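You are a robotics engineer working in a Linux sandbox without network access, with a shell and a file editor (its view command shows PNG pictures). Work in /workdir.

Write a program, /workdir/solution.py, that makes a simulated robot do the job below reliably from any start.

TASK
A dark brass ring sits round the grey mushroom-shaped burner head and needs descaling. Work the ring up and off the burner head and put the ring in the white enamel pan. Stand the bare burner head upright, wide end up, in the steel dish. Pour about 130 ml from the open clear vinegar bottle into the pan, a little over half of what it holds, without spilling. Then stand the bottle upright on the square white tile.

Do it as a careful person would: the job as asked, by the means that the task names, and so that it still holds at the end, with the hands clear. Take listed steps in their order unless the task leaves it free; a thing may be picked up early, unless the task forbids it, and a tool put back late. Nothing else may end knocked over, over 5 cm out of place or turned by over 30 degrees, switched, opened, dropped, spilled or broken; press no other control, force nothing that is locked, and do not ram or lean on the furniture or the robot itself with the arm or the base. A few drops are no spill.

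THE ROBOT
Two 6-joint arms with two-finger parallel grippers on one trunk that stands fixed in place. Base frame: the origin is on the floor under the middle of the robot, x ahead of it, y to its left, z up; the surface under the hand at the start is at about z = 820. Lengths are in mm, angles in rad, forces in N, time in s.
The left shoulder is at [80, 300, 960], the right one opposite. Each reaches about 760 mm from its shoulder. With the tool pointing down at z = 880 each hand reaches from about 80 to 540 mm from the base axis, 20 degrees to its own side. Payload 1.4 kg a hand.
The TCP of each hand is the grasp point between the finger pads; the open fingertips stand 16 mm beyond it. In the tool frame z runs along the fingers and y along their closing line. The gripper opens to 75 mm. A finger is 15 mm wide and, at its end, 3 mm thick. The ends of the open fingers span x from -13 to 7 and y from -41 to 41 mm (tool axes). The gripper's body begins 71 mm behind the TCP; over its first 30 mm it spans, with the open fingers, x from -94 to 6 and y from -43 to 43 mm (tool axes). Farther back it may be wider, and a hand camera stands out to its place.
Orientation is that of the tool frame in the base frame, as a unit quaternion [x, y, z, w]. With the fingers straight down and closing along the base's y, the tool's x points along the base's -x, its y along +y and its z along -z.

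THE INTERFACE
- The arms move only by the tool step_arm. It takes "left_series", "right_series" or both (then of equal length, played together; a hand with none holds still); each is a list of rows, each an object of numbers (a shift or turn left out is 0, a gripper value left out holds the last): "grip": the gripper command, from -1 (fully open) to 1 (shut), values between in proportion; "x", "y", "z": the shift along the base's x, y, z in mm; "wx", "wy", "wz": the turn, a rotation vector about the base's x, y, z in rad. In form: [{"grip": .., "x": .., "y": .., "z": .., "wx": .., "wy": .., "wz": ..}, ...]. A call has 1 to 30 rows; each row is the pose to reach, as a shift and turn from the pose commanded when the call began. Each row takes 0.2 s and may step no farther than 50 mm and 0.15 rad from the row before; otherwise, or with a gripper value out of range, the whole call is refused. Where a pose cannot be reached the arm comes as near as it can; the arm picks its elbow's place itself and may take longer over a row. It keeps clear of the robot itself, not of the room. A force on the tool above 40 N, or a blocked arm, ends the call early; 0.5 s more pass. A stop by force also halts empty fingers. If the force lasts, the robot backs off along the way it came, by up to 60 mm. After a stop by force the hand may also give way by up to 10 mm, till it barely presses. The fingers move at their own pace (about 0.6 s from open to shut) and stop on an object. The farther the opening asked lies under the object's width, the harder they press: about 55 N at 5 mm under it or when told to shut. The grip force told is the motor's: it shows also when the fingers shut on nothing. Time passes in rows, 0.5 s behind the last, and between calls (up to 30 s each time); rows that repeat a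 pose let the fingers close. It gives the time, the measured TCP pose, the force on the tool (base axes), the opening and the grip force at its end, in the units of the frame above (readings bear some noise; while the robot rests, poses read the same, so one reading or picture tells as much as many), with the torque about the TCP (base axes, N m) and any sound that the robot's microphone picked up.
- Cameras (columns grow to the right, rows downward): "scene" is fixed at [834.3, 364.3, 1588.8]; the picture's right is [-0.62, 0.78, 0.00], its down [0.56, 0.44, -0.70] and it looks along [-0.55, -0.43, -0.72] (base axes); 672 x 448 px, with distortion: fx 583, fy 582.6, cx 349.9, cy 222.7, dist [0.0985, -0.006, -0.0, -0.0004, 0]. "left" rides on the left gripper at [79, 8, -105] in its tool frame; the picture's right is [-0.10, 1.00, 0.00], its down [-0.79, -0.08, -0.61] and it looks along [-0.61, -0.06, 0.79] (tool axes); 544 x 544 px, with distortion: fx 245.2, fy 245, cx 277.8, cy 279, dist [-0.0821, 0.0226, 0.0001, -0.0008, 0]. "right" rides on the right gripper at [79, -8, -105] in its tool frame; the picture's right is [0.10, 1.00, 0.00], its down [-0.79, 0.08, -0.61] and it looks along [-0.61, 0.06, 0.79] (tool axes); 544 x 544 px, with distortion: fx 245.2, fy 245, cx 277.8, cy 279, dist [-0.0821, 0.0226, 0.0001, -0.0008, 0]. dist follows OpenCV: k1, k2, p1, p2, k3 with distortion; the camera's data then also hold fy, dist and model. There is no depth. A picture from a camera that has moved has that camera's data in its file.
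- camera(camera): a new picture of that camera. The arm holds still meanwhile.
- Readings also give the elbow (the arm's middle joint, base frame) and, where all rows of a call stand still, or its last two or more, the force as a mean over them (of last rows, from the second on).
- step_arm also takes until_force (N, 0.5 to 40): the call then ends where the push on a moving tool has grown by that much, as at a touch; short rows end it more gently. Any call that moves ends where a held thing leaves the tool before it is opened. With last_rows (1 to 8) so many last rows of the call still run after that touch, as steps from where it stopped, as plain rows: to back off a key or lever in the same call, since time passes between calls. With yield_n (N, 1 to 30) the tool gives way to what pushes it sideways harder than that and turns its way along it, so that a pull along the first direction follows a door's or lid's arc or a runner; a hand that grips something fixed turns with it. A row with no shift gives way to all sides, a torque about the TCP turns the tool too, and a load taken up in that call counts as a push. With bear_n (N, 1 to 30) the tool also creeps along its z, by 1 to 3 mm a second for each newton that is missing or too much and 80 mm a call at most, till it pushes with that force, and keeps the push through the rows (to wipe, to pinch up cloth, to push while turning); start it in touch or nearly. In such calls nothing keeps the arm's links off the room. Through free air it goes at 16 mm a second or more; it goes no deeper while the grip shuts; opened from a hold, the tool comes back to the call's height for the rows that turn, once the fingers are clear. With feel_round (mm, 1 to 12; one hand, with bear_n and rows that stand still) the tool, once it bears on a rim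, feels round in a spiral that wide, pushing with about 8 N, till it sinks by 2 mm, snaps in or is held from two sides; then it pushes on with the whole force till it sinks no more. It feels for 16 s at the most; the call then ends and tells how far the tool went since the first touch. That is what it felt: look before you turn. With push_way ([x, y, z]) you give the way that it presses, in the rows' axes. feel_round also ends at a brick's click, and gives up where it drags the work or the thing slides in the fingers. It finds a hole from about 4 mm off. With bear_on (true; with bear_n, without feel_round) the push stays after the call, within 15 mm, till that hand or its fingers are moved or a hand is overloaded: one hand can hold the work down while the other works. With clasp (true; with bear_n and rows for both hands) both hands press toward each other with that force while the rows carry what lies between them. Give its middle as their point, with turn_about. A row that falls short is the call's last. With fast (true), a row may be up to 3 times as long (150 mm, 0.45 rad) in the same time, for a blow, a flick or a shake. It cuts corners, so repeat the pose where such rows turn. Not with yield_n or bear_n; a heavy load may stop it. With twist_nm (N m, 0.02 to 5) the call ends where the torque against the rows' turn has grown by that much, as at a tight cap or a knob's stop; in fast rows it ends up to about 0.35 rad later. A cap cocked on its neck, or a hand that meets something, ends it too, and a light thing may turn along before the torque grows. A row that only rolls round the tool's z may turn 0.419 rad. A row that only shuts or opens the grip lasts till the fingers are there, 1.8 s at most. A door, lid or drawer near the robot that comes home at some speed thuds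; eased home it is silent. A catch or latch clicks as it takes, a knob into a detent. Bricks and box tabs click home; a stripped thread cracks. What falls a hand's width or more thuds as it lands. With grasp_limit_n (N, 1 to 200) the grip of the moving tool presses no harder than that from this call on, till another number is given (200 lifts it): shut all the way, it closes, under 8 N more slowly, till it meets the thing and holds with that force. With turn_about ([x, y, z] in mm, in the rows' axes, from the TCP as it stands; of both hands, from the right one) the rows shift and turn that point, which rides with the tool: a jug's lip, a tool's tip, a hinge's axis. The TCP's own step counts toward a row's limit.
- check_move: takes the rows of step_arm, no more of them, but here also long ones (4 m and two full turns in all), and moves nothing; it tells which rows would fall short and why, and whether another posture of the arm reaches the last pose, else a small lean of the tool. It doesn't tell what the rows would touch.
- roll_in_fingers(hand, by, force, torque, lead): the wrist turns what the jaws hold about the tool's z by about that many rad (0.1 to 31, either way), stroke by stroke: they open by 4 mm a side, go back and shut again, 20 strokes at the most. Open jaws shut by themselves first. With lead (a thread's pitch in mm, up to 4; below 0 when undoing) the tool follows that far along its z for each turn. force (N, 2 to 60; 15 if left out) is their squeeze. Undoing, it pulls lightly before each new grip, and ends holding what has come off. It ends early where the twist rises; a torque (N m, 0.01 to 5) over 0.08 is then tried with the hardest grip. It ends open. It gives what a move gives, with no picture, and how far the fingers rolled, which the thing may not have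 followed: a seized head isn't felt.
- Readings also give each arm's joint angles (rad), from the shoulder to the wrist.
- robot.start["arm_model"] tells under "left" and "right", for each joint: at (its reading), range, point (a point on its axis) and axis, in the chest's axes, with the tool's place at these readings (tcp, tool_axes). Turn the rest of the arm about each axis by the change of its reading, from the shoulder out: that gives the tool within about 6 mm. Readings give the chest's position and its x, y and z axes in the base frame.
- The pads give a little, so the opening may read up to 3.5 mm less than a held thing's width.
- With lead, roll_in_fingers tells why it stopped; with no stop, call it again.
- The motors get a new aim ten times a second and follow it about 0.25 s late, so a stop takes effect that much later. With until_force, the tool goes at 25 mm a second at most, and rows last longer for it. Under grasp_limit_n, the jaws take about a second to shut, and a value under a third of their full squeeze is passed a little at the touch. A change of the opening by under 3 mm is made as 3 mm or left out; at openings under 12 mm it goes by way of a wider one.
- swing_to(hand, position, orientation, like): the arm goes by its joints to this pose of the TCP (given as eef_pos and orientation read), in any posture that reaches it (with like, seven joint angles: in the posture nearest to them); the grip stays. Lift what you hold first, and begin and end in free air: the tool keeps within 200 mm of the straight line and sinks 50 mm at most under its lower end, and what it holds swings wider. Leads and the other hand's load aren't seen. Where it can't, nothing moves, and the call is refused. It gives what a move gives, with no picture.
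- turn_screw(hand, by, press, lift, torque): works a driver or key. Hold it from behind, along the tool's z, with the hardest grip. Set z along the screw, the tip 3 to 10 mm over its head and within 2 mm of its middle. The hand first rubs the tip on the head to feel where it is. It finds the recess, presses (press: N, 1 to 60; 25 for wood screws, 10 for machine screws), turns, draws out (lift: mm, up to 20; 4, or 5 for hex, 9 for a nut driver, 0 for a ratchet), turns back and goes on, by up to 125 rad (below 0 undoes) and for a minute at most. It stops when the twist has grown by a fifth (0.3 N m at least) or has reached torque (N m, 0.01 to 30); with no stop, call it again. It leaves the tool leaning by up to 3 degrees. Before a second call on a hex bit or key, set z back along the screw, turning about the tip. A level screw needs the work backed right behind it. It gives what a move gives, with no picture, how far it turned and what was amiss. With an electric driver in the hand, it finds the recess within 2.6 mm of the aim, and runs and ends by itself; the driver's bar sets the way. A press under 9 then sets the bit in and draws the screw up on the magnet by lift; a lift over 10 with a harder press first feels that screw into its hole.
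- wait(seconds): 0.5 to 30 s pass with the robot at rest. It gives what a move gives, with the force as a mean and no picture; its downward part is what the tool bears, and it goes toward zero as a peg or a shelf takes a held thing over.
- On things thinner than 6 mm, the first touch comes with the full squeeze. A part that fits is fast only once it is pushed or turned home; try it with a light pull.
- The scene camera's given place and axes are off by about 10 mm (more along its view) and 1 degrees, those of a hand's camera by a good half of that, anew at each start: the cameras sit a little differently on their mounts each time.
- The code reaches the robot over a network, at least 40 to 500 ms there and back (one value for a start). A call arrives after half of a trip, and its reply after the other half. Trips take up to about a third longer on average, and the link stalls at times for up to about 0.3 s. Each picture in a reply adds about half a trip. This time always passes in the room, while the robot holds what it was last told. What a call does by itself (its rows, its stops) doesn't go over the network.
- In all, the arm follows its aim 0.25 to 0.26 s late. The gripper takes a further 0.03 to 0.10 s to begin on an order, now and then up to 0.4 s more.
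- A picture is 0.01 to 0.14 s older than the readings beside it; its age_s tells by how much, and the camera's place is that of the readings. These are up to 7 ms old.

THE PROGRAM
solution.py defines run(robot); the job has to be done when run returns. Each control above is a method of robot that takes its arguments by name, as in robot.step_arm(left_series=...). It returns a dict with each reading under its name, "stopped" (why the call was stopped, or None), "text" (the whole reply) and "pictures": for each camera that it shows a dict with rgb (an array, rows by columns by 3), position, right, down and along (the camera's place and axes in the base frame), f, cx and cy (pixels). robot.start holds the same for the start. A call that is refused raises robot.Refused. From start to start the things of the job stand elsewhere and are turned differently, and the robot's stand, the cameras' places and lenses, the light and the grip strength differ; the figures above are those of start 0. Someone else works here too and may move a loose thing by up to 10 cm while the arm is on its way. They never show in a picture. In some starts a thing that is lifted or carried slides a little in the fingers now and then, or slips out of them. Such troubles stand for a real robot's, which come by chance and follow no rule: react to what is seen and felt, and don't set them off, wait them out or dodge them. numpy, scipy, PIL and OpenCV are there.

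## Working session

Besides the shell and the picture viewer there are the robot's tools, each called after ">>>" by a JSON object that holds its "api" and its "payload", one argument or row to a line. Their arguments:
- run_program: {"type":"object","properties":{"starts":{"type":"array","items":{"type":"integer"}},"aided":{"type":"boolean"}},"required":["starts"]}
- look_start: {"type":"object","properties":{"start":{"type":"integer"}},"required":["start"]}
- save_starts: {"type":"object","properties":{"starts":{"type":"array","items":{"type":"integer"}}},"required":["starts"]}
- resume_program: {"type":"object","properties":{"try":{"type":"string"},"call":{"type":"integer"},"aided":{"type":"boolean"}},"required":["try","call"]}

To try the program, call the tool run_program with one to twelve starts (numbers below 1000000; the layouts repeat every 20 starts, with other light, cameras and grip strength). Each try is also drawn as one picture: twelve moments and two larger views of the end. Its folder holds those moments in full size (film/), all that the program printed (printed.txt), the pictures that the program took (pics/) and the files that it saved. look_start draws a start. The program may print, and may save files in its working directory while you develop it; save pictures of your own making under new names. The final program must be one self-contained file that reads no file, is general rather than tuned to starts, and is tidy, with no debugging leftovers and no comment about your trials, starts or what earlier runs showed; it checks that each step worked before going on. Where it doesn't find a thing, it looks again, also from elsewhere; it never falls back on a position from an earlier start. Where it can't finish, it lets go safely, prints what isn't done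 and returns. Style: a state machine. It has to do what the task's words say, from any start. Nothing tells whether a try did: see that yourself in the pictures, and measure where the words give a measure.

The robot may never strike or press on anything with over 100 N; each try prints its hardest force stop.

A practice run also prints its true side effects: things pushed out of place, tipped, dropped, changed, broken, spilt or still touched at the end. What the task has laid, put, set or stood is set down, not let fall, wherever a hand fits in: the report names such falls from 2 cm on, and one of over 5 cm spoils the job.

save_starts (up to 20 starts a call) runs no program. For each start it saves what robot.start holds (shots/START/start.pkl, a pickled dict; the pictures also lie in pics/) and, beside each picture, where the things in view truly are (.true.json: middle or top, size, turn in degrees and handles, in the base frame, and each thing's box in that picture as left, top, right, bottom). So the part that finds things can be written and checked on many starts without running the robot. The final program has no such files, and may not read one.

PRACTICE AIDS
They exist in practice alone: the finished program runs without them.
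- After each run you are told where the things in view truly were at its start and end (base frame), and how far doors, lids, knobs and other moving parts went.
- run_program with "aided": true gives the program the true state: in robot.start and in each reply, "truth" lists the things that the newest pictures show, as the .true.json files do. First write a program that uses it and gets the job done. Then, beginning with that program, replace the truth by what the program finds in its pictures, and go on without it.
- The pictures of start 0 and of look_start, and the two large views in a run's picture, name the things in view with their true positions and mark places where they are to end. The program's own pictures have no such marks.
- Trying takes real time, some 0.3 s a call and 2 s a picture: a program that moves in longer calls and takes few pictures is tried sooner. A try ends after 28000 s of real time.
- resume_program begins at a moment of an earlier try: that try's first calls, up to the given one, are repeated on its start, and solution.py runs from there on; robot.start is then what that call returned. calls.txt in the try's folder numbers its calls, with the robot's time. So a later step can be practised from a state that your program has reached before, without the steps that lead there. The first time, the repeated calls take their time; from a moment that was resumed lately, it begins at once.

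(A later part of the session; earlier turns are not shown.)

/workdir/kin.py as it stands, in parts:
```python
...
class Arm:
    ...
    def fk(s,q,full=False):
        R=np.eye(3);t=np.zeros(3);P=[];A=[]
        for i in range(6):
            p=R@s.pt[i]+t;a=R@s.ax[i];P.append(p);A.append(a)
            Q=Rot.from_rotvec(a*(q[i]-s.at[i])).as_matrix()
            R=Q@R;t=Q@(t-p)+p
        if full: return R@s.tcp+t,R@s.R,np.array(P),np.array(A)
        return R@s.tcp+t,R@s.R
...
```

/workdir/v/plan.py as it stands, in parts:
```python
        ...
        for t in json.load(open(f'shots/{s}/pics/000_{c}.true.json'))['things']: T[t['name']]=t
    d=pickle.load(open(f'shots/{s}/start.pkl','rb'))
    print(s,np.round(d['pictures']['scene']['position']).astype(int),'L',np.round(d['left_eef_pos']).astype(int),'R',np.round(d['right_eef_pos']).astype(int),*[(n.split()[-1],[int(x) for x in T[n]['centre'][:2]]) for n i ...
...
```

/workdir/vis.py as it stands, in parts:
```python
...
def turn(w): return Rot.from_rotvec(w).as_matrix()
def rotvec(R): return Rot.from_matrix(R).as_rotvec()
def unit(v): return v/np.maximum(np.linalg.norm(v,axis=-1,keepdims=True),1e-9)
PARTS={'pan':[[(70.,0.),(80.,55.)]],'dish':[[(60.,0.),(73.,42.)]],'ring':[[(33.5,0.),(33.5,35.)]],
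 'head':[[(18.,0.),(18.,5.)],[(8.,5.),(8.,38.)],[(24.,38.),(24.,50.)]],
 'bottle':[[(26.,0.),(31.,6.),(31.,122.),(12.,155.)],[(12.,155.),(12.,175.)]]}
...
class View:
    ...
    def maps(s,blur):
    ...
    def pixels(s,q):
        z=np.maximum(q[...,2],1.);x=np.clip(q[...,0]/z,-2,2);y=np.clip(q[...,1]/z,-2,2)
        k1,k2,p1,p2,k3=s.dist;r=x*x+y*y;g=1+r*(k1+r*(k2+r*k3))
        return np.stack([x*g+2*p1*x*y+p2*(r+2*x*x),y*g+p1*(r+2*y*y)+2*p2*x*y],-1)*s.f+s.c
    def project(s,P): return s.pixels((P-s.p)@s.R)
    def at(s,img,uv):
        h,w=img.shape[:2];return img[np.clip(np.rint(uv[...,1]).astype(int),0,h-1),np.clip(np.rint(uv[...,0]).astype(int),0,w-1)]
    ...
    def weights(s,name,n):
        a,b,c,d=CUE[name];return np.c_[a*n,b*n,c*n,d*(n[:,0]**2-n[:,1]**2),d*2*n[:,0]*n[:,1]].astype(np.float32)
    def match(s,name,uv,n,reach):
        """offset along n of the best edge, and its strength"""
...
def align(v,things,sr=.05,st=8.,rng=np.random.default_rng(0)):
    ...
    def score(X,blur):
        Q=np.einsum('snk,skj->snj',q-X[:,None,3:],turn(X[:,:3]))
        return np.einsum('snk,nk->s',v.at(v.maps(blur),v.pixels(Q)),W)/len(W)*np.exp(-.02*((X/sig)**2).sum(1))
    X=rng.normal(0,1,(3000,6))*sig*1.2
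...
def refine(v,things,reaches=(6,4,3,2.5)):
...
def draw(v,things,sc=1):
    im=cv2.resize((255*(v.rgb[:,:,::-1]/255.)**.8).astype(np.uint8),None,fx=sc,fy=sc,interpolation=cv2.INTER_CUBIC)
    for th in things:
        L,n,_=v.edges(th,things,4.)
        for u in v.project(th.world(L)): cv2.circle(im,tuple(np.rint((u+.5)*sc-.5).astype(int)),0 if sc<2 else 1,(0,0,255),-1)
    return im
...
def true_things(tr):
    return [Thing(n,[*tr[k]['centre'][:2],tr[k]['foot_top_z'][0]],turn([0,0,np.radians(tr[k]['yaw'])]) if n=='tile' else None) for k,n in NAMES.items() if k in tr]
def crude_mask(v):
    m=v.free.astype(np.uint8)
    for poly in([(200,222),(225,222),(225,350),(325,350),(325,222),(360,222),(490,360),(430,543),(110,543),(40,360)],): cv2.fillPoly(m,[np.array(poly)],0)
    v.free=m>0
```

View /workdir/v/a.png

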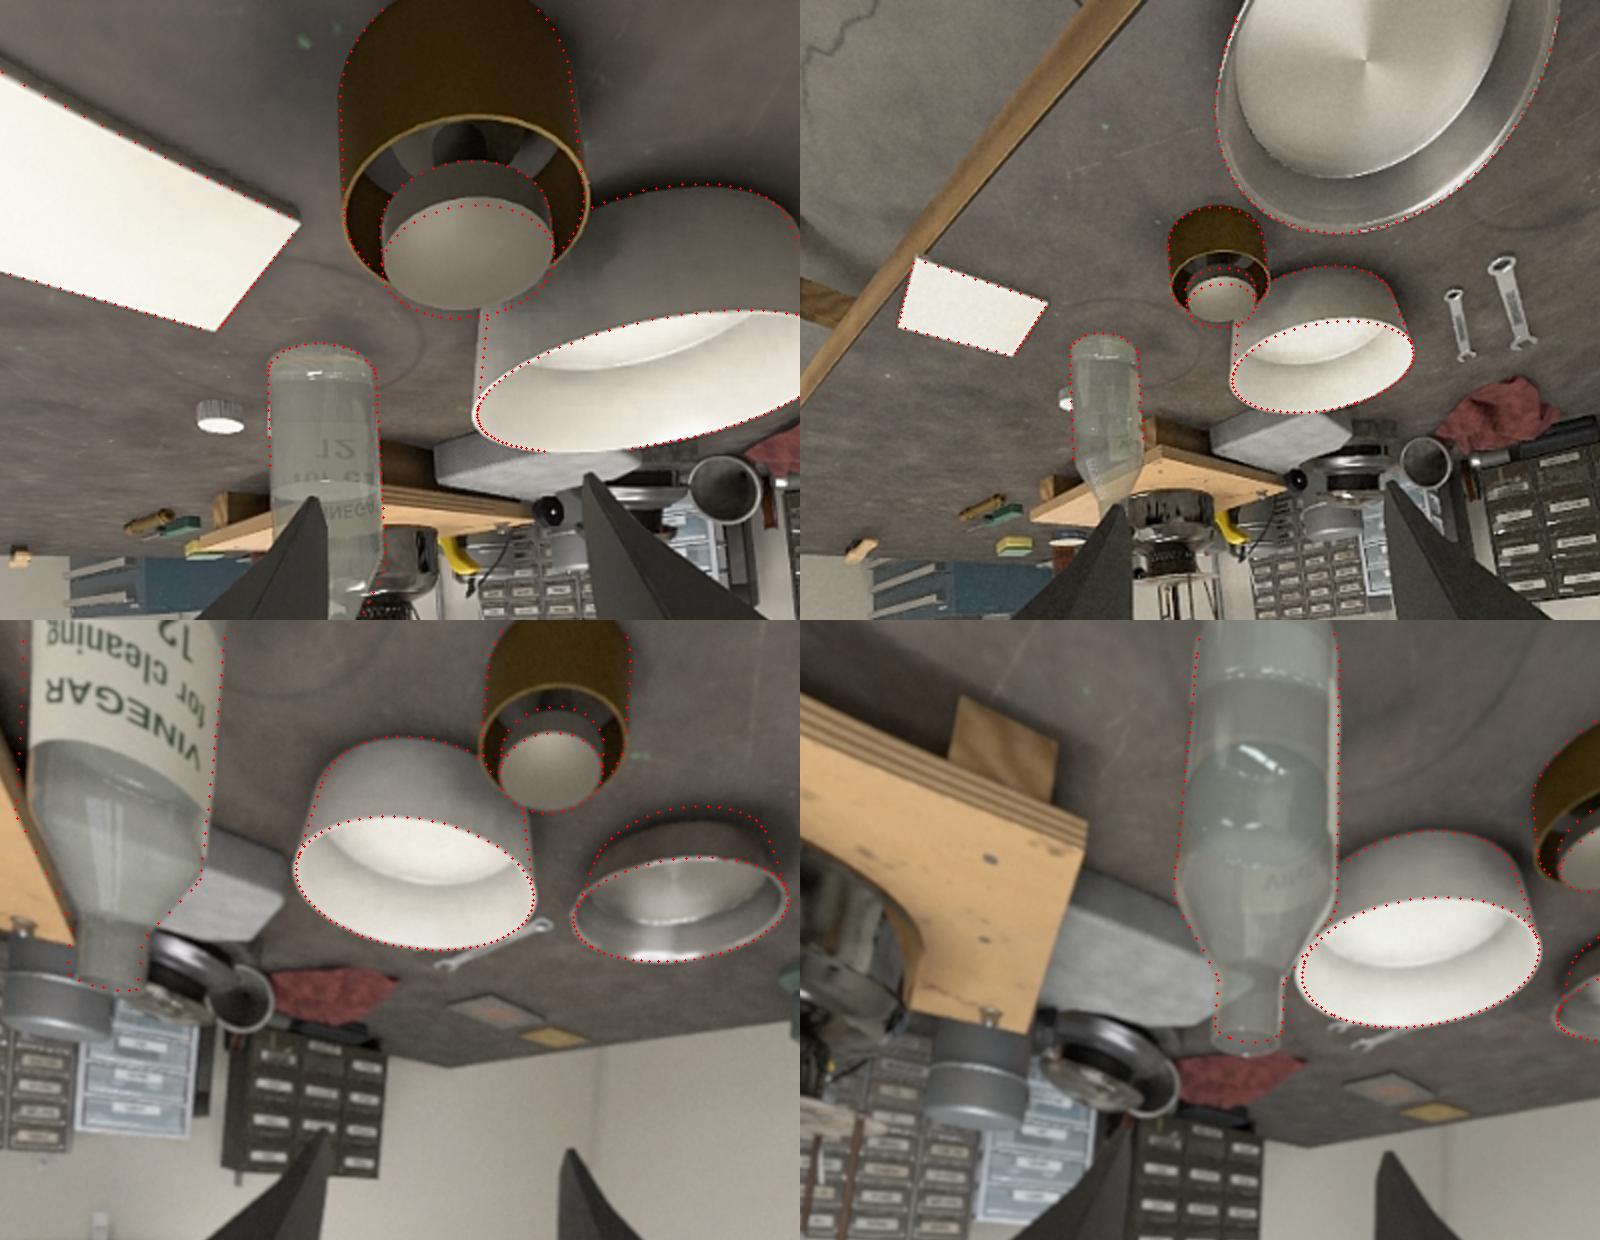

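```bash
cd /workdir; cat > ana4.py <<'E'
import pickle,time
from vis import *
import vis
np.set_printoptions(precision=2,suppress=True,linewidth=160)
PARTS['head']=[[(18.,0.),(18.,5.)],[(8.,5.),(8.,38.)],[(24.,38.),(24.,48.)]]
PARTS['dish']=[[(58.,0.),(73.,42.)]]
V=[]
for s in (1,3,6,12):
    rec,st,tr=pickle.load(open(f'runs/004_start{s}/rec.pkl','rb'));L=pickle.load(open(f'runs/004_start{s}/log.pkl','rb'))
    T=true_things(tr)
    for i,(t,c,r,l) in enumerate(L):
        if t=='grip' or c=='scene':continue
        v=View(r['pictures'][c]);v.nom=(v.p,v.R);crude_mask(v);align(v,T);v._maps={};V.append((v,T,s,i,c,l))
L=pickle.load(open('runs/003_start1/log.pkl','rb'));rec,st,tr=pickle.load(open(f'runs/004_start1/rec.pkl','rb'))
for t,c,r,l in L:
    if t in('lifted','pre head','head','pre bottle','at bottle') or t=='out' and l['clock']>40:
        T=[x for x in true_things(tr) if x.name!='ring']
        for x in T:
            if x.name=='head': x.p=np.array([554,196,834.]) if t=='out' else np.array([495,-5,820.]) if t=='head' else np.array([498,-1,820.])
        if c=='right':T=[x for x in T if x.name!='head']
        v=View(r['pictures'][c]);v.nom=(v.p,v.R);crude_mask(v);align(v,T);V.append((v,T,1,t,c,l))
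keys=[(n,p,k,j) for n in PARTS for p,prof in enumerate(PARTS[n]) for k in range(len(prof)) for j in(0,1)]
ix={k:i for i,k in enumerate(keys)}
for it in range(5):
    H=np.zeros((len(keys),)*2);g=np.zeros(len(keys));B=[]
    for v,T,*_ in V:
        res=refine(v,T,(5,3) if it<2 else (3,2.5));P,N,r=res['P'],res['N'],res['r'];w=res['w']/(1+(r/.7)**2)
        f=lambda x,P=P:((v.pixels((P-v.p-x[3:])@v.R@turn(x[:3])))*N).sum(1)
        f0=f(np.zeros(6));h=np.array([1e-4]*3+[.02]*3);Jc=np.stack([(f(np.eye(6)[k]*h)-f0)/h[k] for k in range(6)],1)
        Lc=np.array([t[1] for t in res['tags']]);o=unit(Lc*[1,1,0])
        dr=(f(np.zeros(6),P+.1*o)-f0)/.1;dz=(f(np.zeros(6),P+[0,0,.1])-f0)/.1
        J=np.zeros((len(P),len(keys)));bright=np.zeros(len(P))
        for i,(th,l,tag) in enumerate(res['tags']):
            if th.name=='tile' or th.name=='pan' and tag[1]==1:bright[i]=1
            if th.name=='tile':continue
            p,k,fr=int(tag[0]),int(tag[1]),tag[2]
            for kk,a in((k,1-fr),(k+1,fr)):
                if a>0:J[i,ix[th.name,p,kk,0]]=a*dr[i];J[i,ix[th.name,p,kk,1]]=a*dz[i]
        Jc=np.c_[Jc,bright];A=Jc.T@(Jc*w[:,None])+1e-4*np.eye(7);C=Jc.T@(J*w[:,None]);Ai=np.linalg.inv(A)
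        H+=J.T@(J*w[:,None])-C.T@Ai@C;g+=J.T@(w*r)-C.T@Ai@(Jc.T@(w*r));B.append(-(Ai@(Jc.T@(w*r)))[6])
    x=-np.linalg.solve(H+2*np.eye(len(keys)),g)
    for (n,p,k,j),d in zip(keys,x):
        a=list(PARTS[n][p][k]);a[j]=round(float(a[j]+d),2);PARTS[n][p][k]=tuple(a)
    if it in(2,4):print(PARTS)
print(np.array(B))
print('sd',dict(zip(keys,np.sqrt(np.diag(np.linalg.inv(H+2*np.eye(len(keys))))).round(2).tolist())).values())
pickle.dump([(s,i,c,*v.nom,v.p,v.R,l) for v,T,s,i,c,l in V if not refine(v,T,(3,2.5)) is None],open('v/poses.pkl','wb'))
ims=[draw(v,T,3)[y:y+480,x:x+600] for (v,T,s,i,c,l) in V for t,x,y in [('lifted',500,60),('pre head',520,480),('out',480,100),('pre bottle',540,380),('pre bottle',540,720),('head',500,380)] if i==t]
cv2.imwrite('v/a.png',np.vstack([np.hstack(ims[:3]),np.hstack(ims[3:])]))
E
python3 ana4.py
```

```text
{'pan': [[(73.82, 3.72), (81.93, 55.13)]], 'dish': [[(57.25, -2.02), (74.73, 42.05)]], 'ring': [[(34.08, 0.6), (33.89, 35.72)]], 'head': [[(19.02, -0.34), (19.87, 4.42)], [(7.58, 5.0), (7.9, 38.0)], [(23.8, 36.55), (23.91, 46.58)]], 'bottle': [[(27.49, 1.21), (30.18, 4.07), (31.04, 116.58), (10.82, 154.57)], [(12.36, 155.0), (12.18, 175.23)]]}
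{'pan': [[(74.01, 3.99), (82.09, 55.34)]], 'dish': [[(56.51, -3.26), (75.17, 42.2)]], 'ring': [[(34.12, 0.47), (33.94, 35.7)]], 'head': [[(19.6, -0.02), (19.99, 4.4)], [(7.57, 5.0), (7.93, 38.0)], [(23.87, 36.45), (23.96, 46.47)]], 'bottle': [[(27.05, 1.16), (30.01, 3.75), (31.07, 114.92), (10.7, 154.5)], [(12.48, 155.0), (12.37, 175.81)]]}
[ 0.03  0.01  0.    0.03 -0.01  0.07 -0.02  0.03 -0.02  0.01 -0.12 -0.07 -0.02  0.18  0.11  0.16  0.09  0.15  0.24  0.15  0.19  0.06  0.04  0.08 -0.05  0.04
 -0.05  0.01  0.08  0.04  0.06  0.1   0.18  0.03  0.09  0.03 -0.    0.03  0.01  0.16  0.02  0.09  0.02  0.02  0.06  0.05  0.01  0.   -0.02  0.04  0.    0.05
  0.09  0.04  0.02  0.22  0.15  0.23  0.13  0.15  0.17  0.18  0.19  0.1   0.17  0.2   0.2   0.09  0.18  0.11  0.1   0.08  0.13  0.17  0.05  0.13  0.17  0.19
  0.22  0.08  0.2   0.29  0.19  0.16 -0.24  0.13  0.13  0.18  0.32  1.08]
sd dict_values([0.05, 0.08, 0.04, 0.07, 0.16, 0.26, 0.03, 0.08, 0.05, 0.09, 0.06, 0.13, 0.2, 0.22, 0.07, 0.1, 0.17, 0.71, 0.29, 0.71, 0.05, 0.08, 0.02, 0.06, 0.33, 0.22, 0.05, 0.12, 0.05, 0.2, 0.34, 0.63, 0.13, 0.71, 0.11, 0.12])
```

View /workdir/v/a.png

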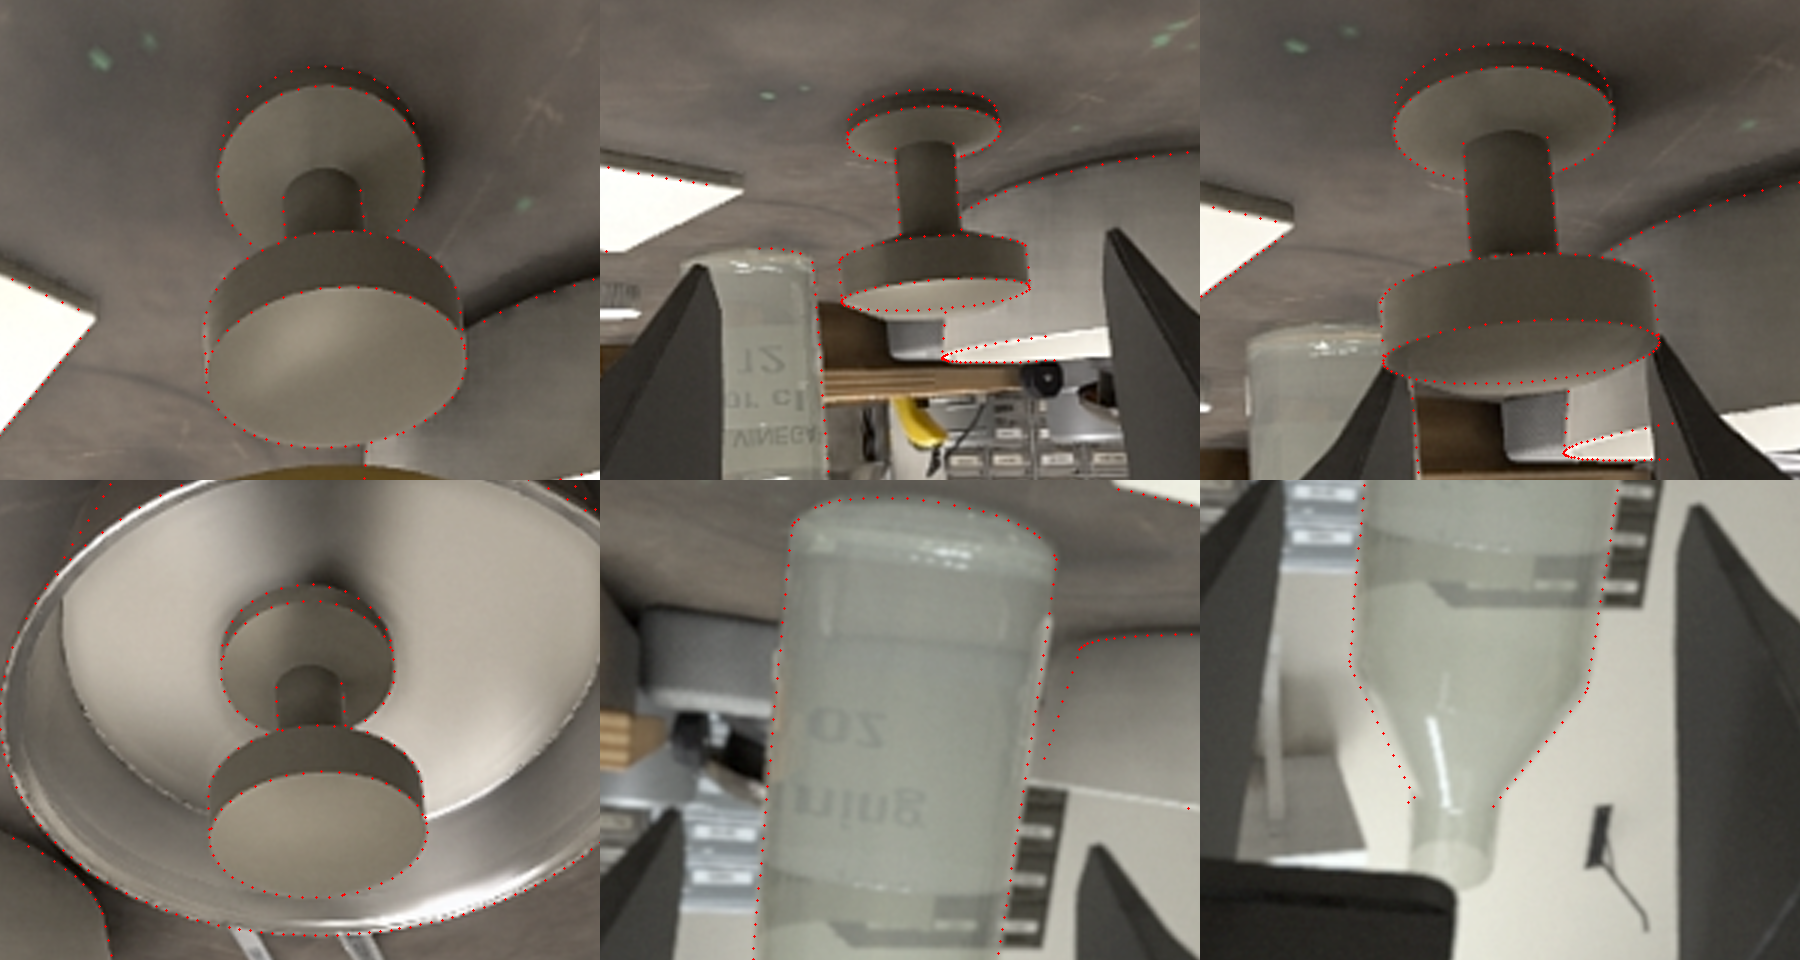

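```bash
cd /workdir
sed -i "s/^PARTS={.*/PARTS={'pan':[[(74.,4.),(82.,55.)]],'dish':[[(60.,0.),(75.,42.)]],'ring':[[(34.,0.),(34.,35.3)]],/; s/^ 'head':.*/ 'head':[[(20.,0.),(20.,4.5)],[(8.,4.5),(8.,36.5)],[(24.,36.5),(24.,46.5)]],/; s/^ 'bottle':.*/ 'bottle':[[(27.,1.),(30.8,5.),(30.8,115.),(12.4,152.)],[(12.4,152.),(12.4,175.)]]}/" vis.py
cat > ana5.py <<'E'
import pickle
from vis import *
from kin import Arm
from scipy.optimize import least_squares
np.set_printoptions(precision=1,suppress=True,linewidth=160)
D=pickle.load(open('v/poses.pkl','rb'))
for s in (1,3,6,12):
    rec,st,tr=pickle.load(open(f'runs/004_start{s}/rec.pkl','rb'))
    for h in('left','right'):
        a=Arm(st['arm_model'][h],st['chest position'])
        O=[d for d in D if d[0]==s and d[2]==h and isinstance(d[1],int)]
        def res(x,joint):
            out=[]
            for _,i,c,p0,R0,p1,R1,l in O:
                q=np.array(l[h+'_joint angles'])[a.k];pa,Ra=a.fk(q);pb,Rb=a.fk(q+x[6:]*joint)
                Q=Rb@Ra.T;p=pb+Q@(p0-pa);R=Q@R0
                p=p+R@x[3:6];R=R@turn(x[:3])
                # error of a point 200 mm ahead of the camera, and of the direction
                out.append(np.r_[np.degrees(rotvec(R.T@R1))*3,(p1+R1[:,2]*200-p-R[:,2]*200)@R])
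            return np.array(out)
        for joint in(0,1):
            x=least_squares(lambda x:np.r_[res(x,joint).ravel(),x[:3]/.02,x[3:6]/4,x[6:]/.02],np.zeros(12),loss='soft_l1').x
            r=res(x,joint);print(s,h,joint,'rms deg',np.sqrt((r[:,:3]**2).mean(0))/3,'mm',np.sqrt((r[:,3:]**2).mean(0)),'| rot',np.degrees(x[:3]),'t',x[3:6],'dq',np.degrees(x[6:]) if joint else '')
E
python3 ana5.py; python3 -c "
import pickle,cv2,os
from vis import *
ims=[]
for s in (1,3,6,12):
  L=pickle.load(open(f'runs/004_start{s}/log.pkl','rb'))
  for i in (8,25):
    t,c,r,l=L[i];v=View(r['pictures'][c]);p=np.array(l[c+'_eef_pos']);R=Rot.from_quat(l[c+'_orientation']).as_matrix()
    im=cv2.resize((255*(v.rgb[:,:,::-1]/255.)**.6).astype(np.uint8),None,fx=2,fy=2,interpolation=cv2.INTER_CUBIC)
    for y in(-37.5,37.5):
      for P in([0,y,16],[0,y,0],[0,y,-20],[0,y,-40],[0,y,-71]):
        u=v.project(p+R@np.array(P,float));cv2.circle(im,tuple(np.rint(u*2+.5).astype(int)),2,(0,0,255),-1)
    ims.append(im[430:780,330:760])
cv2.imwrite('v/a.png',np.vstack([np.hstack(ims[0::2]),np.hstack(ims[1::2])]))
"
```

```text
1 left 0 rms deg [0.2 0.4 0.5] mm [2.2 1.9 1.1] | rot [-3.2  2.2  0. ] t [-10.3   8.    0.4] dq 
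1 left 1 rms deg [0.2 0.2 0.2] mm [0.7 1.5 0.9] | rot [-0.8  1.3  0.3] t [-5.1  4.3 -5.7] dq [ 0.7 -0.4 -0.1 -2.   0.7  1.3]
1 right 0 rms deg [0.7 0.5 0.6] mm [2.7 2.5 0.9] | rot [ 2.3  2.5 -0. ] t [-6.9  2.8  5. ] dq 
1 right 1 rms deg [0.1 0.1 0.1] mm [1.7 1.3 0.7] | rot [ 0.3  0.2 -0.5] t [-4.1  6.   8.8] dq [-0.7  0.8 -0.6  2.4 -2.1 -1.7]
3 left 0 rms deg [0.3 0.2 0.1] mm [1.  0.8 0.7] | rot [-0.1  0.7  2.3] t [-1.8  3.7  1. ] dq 
3 left 1 rms deg [0.1 0.2 0.1] mm [0.8 0.8 0.6] | rot [-0.5  0.2  1.5] t [-2.4  2.9  0.1] dq [ 0.2  0.5 -0.7  0.5  1.1 -0.2]
3 right 0 rms deg [0.5 0.2 0.3] mm [1.6 1.2 0.6] | rot [ 0.9  1.  -5.3] t [-2.5  5.8 -7.7] dq 
3 right 1 rms deg [0.1 0.1 0.2] mm [1.1 0.8 0.5] | rot [-0.3  0.4 -1.9] t [-0.3  5.2 -6.4] dq [ 1.1  0.4 -0.4  1.   2.6 -2.4]
6 left 0 rms deg [0.3 0.2 0.1] mm [1.  0.8 0.6] | rot [-0.5  1.2  1.5] t [ -5.    7.1 -10.3] dq 
6 left 1 rms deg [0.1 0.1 0.1] mm [0.9 0.8 0.5] | rot [-0.   0.5  0.7] t [ -3.1   5.3 -11.9] dq [ 0.5 -0.  -0.3 -0.3  1.3  0.3]
6 right 0 rms deg [0.2 0.2 0.2] mm [0.8 1.2 0.6] | rot [ 0.6 -0.5 -0.1] t [  3.9  -1.  -15.8] dq 
6 right 1 rms deg [0.2 0.1 0.1] mm [0.8 1.  0.6] | rot [ 0.1 -0.4 -0.5] t [  3.1  -1.2 -15.3] dq [ 0.   0.3 -0.3  0.6 -0.   0.3]
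12 left 0 rms deg [0.4 0.3 0.3] mm [1.8 1.3 0.8] | rot [-2.3  1.4  3. ] t [-10.6   6.5   1.8] dq 
12 left 1 rms deg [0.2 0.2 0.2] mm [0.6 1.1 0.9] | rot [-1.   0.6  1.7] t [-7.3  4.2 -3.2] dq [ 1.   0.1 -0.4 -1.2  1.9  0.2]
12 right 0 rms deg [0.1 0.4 0.3] mm [1.3 0.9 0.6] | rot [ 0.4 -1.5  1.7] t [ 3.6 -2.3 -3.2] dq 
12 right 1 rms deg [0.1 0.5 0.3] mm [1.7 0.7 0.6] | rot [ 0.2 -0.7  0.4] t [ 1.2 -1.7 -3.5] dq [-0.2  0.2 -0.   0.1 -0.2  1.4]
```

View /workdir/v/a.png

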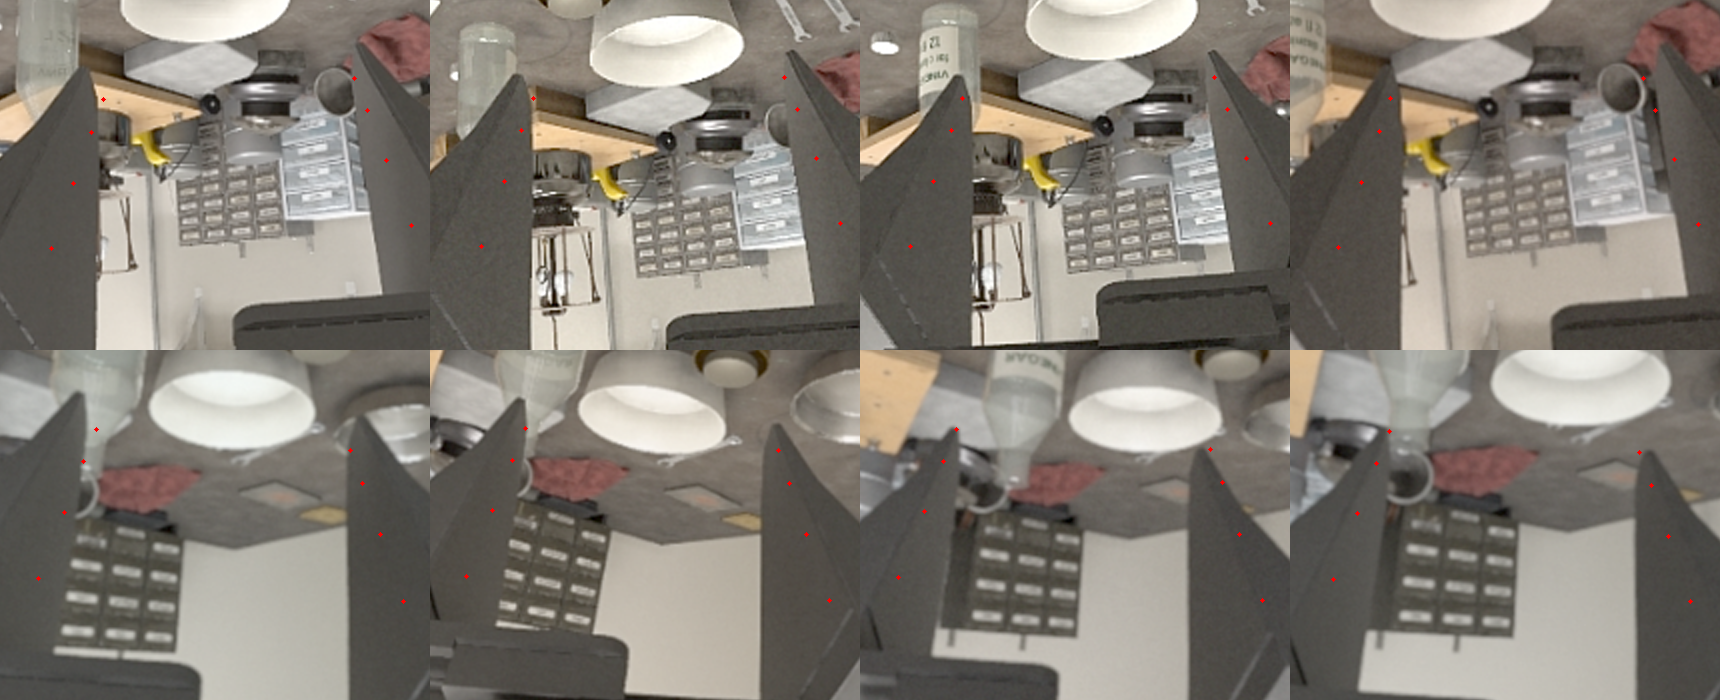

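```bash
cd /workdir; python3 -c "
import pickle,cv2,os
from vis import *
L=pickle.load(open(f'runs/004_start3/log.pkl','rb'))
ims=[r['pictures'][c]['rgb'] for t,c,r,l in L if c=='left' and t in('cal','near')]
m=np.mean(ims,0)
im=cv2.resize((255*(m[200:480,40:500,::-1]/255.)**.6).astype(np.uint8),None,fx=3,fy=3,interpolation=cv2.INTER_CUBIC)
for x in range(40,500,20): cv2.line(im,((x-40)*3+1,0),((x-40)*3+1,8),(0,0,255));cv2.putText(im,str(x),((x-40)*3-10,20),0,.35,(0,0,255))
for y in range(200,480,20): cv2.line(im,(0,(y-200)*3+1),(8,(y-200)*3+1),(0,0,255));cv2.putText(im,str(y),(10,(y-200)*3+5),0,.35,(0,0,255))
cv2.imwrite('v/a.png',im)
print([(t,l[c+'_grip_width']) for t,c,r,l in L if t=='grip'])
"
```

```text
[('grip', 38.0), ('grip', 19.0), ('grip', 0.0), ('grip', 74.8), ('grip', 38.0), ('grip', 19.0), ('grip', 0.0), ('grip', 74.5)]
```

View /workdir/v/a.png

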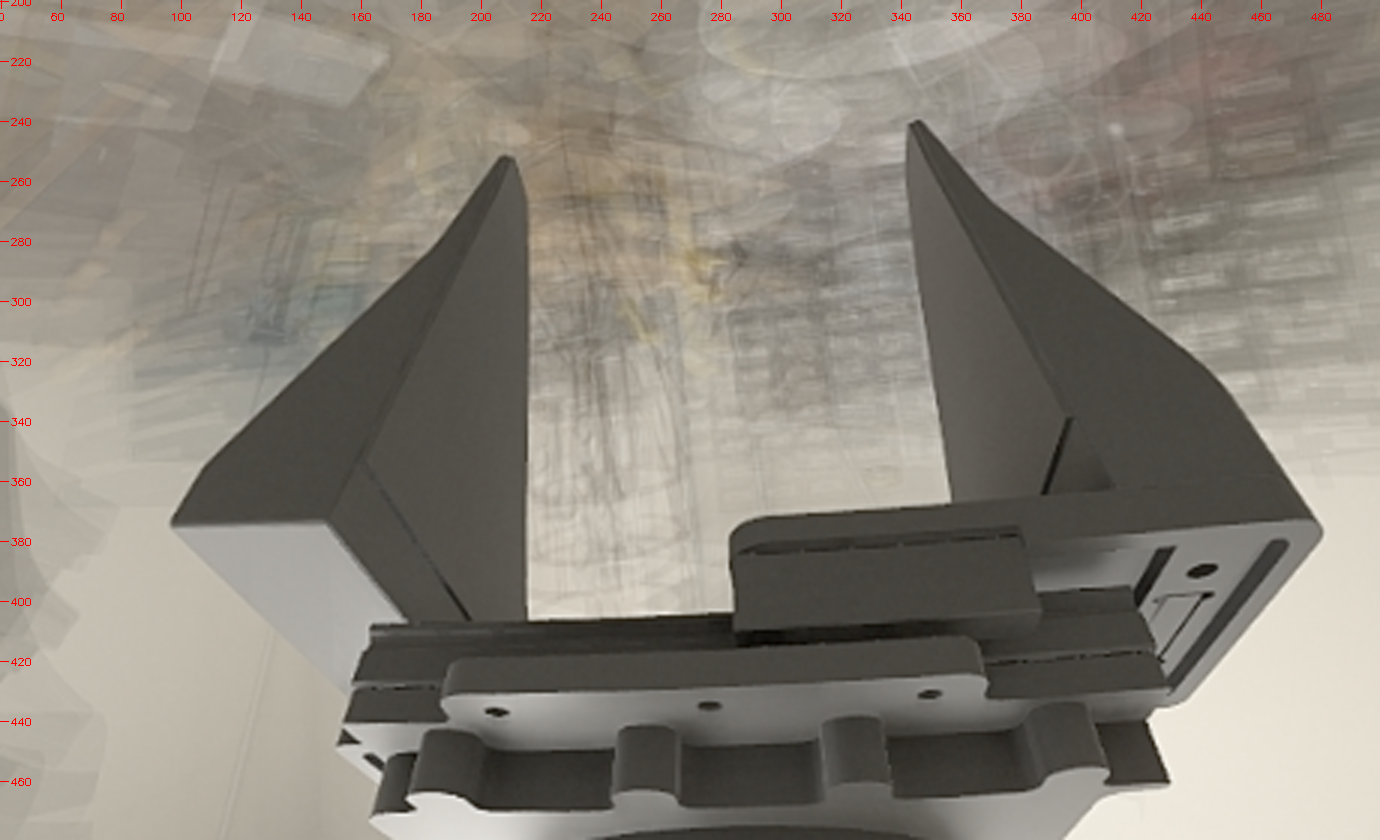

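```bash
cd /workdir; cat > ana6.py <<'E'
import pickle
from vis import *
from scipy.optimize import least_squares
np.set_printoptions(precision=1,suppress=True,linewidth=160)
def toolview(pic,l,c,rgb=None):
    v=View(dict(pic,rgb=pic['rgb'] if rgb is None else rgb));p=np.array(l[c+'_eef_pos']);R=Rot.from_quat(l[c+'_orientation']).as_matrix()
    v.p=(v.p-p)@R;v.R=R.T@v.R;v.nom=(v.p,v.R);v.w=l[c+'_grip_width'];return v
G=[]
for s in (3,1,6,12):
    L=pickle.load(open(f'runs/004_start{s}/log.pkl','rb'))
    for h in('left','right'):
        X=[(t,r,l) for t,c,r,l in L if c==h]
        m=np.mean([r['pictures'][h]['rgb'] for t,r,l in X if t!='grip'],0).astype(np.uint8)
        G.append([toolview(X[0][1]['pictures'][h],X[0][2],h,m)]+[toolview(r['pictures'][h],l,h) for t,r,l in X if t=='grip' and 10<l[h+'_grip_width']<60])
print([ (g[0].p,g[0].f) for g in G[:4]], G[0][0].R.round(4).tolist())
for s in range(20):
    st=pickle.load(open(f'shots/{s}/start.pkl','rb'))
    for h in('left','right'):G.append([toolview(st['pictures'][h],st,h)])
v=G[0][0]
A=np.array([(108,355),(185,282),(207,251.5),(210.5,252),(215,266),(215,380)]);B=np.array([(444,324),(370,267),(346.5,240),(343,240.5),(342,258),(357,365)])
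F=np.array([(7,25,-45),(7,7,-3),(7,3,16),(6,0,16),(-8,0,13),(-50,0,-45.)])
def pts(F,w,n=(8,5,1,3,14)):
    P=np.vstack([a+np.outer((np.arange(k)+.5)/k,b-a) for a,b,k in zip(F,F[1:],n)]);T=np.vstack([np.tile(unit(b-a),(k,1)) for a,b,k in zip(F,F[1:],n)])
    P=P+[0,w/2,0];return np.vstack([P,P*[1,-1,1]]),np.vstack([T,-T*[1,-1,1]])
def r0(x):
    F=x[:18].reshape(6,3);Q=F+[0,37.5,0]
    return np.r_[(v.project(Q+x[18:])[:5]-B[:5]).ravel(),(v.project(Q*[1,-1,1]+x[18:])-A).ravel(),(F-F0)[:,0]*.02,(F-F0)[:,2]*.02,F[3:,1]*5,x[18:]*.1,(F[2,2]-16)*5]
F0=F;x=least_squares(r0,np.r_[F.ravel(),0,0,0]).x;F=x[:18].reshape(6,3);print(F,x[18:])
def setcam(v,x): v.p=v.nom[0]+x[3:];v.R=v.nom[1]@turn(x[:3])
def normals(v,F):
    P,T=pts(F,v.w);uv=v.project(P);t=unit(v.project(P+.3*T)-uv);return P,uv,np.c_[-t[:,1],t[:,0]]
X=np.zeros((len(G),6));rng=np.random.default_rng(0)
for i,g in enumerate(G):
    v=g[0];P,uv,n=normals(v,F);W=v.weights('pan',-n);S=rng.normal(0,1,(4000,3))*5
    for blur,k in((3,1),(2,.6),(1,.3),(1,.1)):
        sc=np.einsum('snk,nk->s',v.at(v.maps(blur),v.pixels((P-v.p-S[:,None])@v.R)),W);S=np.repeat(S[np.argsort(-sc)[:10]],50,0);S0=S[0].copy();S=S+rng.normal(0,k,S.shape)
    X[i,3:]=S0;v._maps={}
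for it in range(5):
    O=[]
    for i,g in enumerate(G):
        for v in g:
            setcam(v,X[i]);P,uv,n=normals(v,F);d,e=v.match('pan',uv,-n,4 if it<2 else 2.5);O.append((i,v,uv-n*d[:,None],n,e/np.sqrt(e**2+.04**2)))
    def res(x):
        Fx=x[:18].reshape(6,3);Xx=x[18:].reshape(-1,6);out=[]
        for i,v,U,n,w in O:
            setcam(v,Xx[i]);out.append(((v.project(pts(Fx,v.w)[0])-U)*n).sum(1)*w/.5)
        r=np.concatenate(out);r=r/(1+(r/2)**2)**.25
        return np.r_[r,(Xx/([.008]*3+[4]*3)).ravel(),(Fx-F).ravel()*.3]
    x=least_squares(res,np.r_[F.ravel(),X.ravel()],x_scale=np.r_[[1]*18,([.005]*3+[1]*3)*len(G)],max_nfev=4).x;F=x[:18].reshape(6,3);X=x[18:].reshape(-1,6)
    if it==4:print(F,np.median(abs(res(x))))
print('mean',X[8:,3:].mean(0),'sd',X[8:,3:].std(0),np.degrees(X[:,:3]).std(0));print(np.c_[np.degrees(X[:8,:3]),X[:8,3:]]);print(X[[10,11,14,15,20,21,32,33],3:])
E
time python3 ana6.py
```

```text
[(array([  78.5,    7.8, -105.4]), array([245.2, 245. ])), (array([  78.8,   -6.7, -104.8]), array([245.2, 245. ])), (array([  78.3,    7.5, -105.8]), array([245.2, 245. ])), (array([  78.1,   -7.4, -104.6]), array([245.2, 245. ]))] [[-0.0973, -0.7866, -0.6098], [0.9953, -0.0758, -0.061], [0.0017, -0.6128, 0.7902]]
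[[ 21.7  11.8 -60.5]
 [  7.3   7.6  -9.7]
 [  8.4   2.   16. ]
 [  8.3   0.   15.7]
 [ -2.4   0.   15.6]
 [-41.3   0.  -34.9]] [ 1.3 -0.4 -1.5]
[[  5.6  27.8 -58.6]
 [  5.6   7.6  -9.2]
 [  5.7   2.9  15.6]
 [  5.7   0.5  18.4]
 [ -7.3  -0.2  15.3]
 [-49.3   2.  -32.5]] 0.30684603508278757
mean [0.1 0.1 0.4] sd [5.1 2.5 5. ] [0.3 0.2 0.3]
[[-0.2  0.5  0.  -2.8 -0.8  0.8]
 [-0.4 -0.2 -0.6  2.   2.6 -7.7]
 [-0.1  0.4  0.1 -5.6  0.3  1.2]
 [ 0.2  0.2 -0.  -7.4  1.6  3. ]
 [ 0.2 -0.1  0.4  1.3  0.7 -8.4]
 [ 0.   0.1 -0.3 11.1  1.2 -7.6]
 [-0.2  0.8 -0.1 -4.6 -5.5  1.4]
 [-0.1  0.2  0.1  3.6 -0.9  3.3]]
[[-6.8  0.7  0.9]
 [-8.   1.6  3. ]
 [-3.5 -0.1  1.2]
 [ 1.7  1.3 -7.2]
 [ 0.7  0.9 -7.8]
 [10.7  0.9 -7.7]
 [-6.2 -4.4  1.1]
 [ 3.3  0.2  2.2]]
real	1m8.564s
user	1m10.294s
sys	0m1.212s
```

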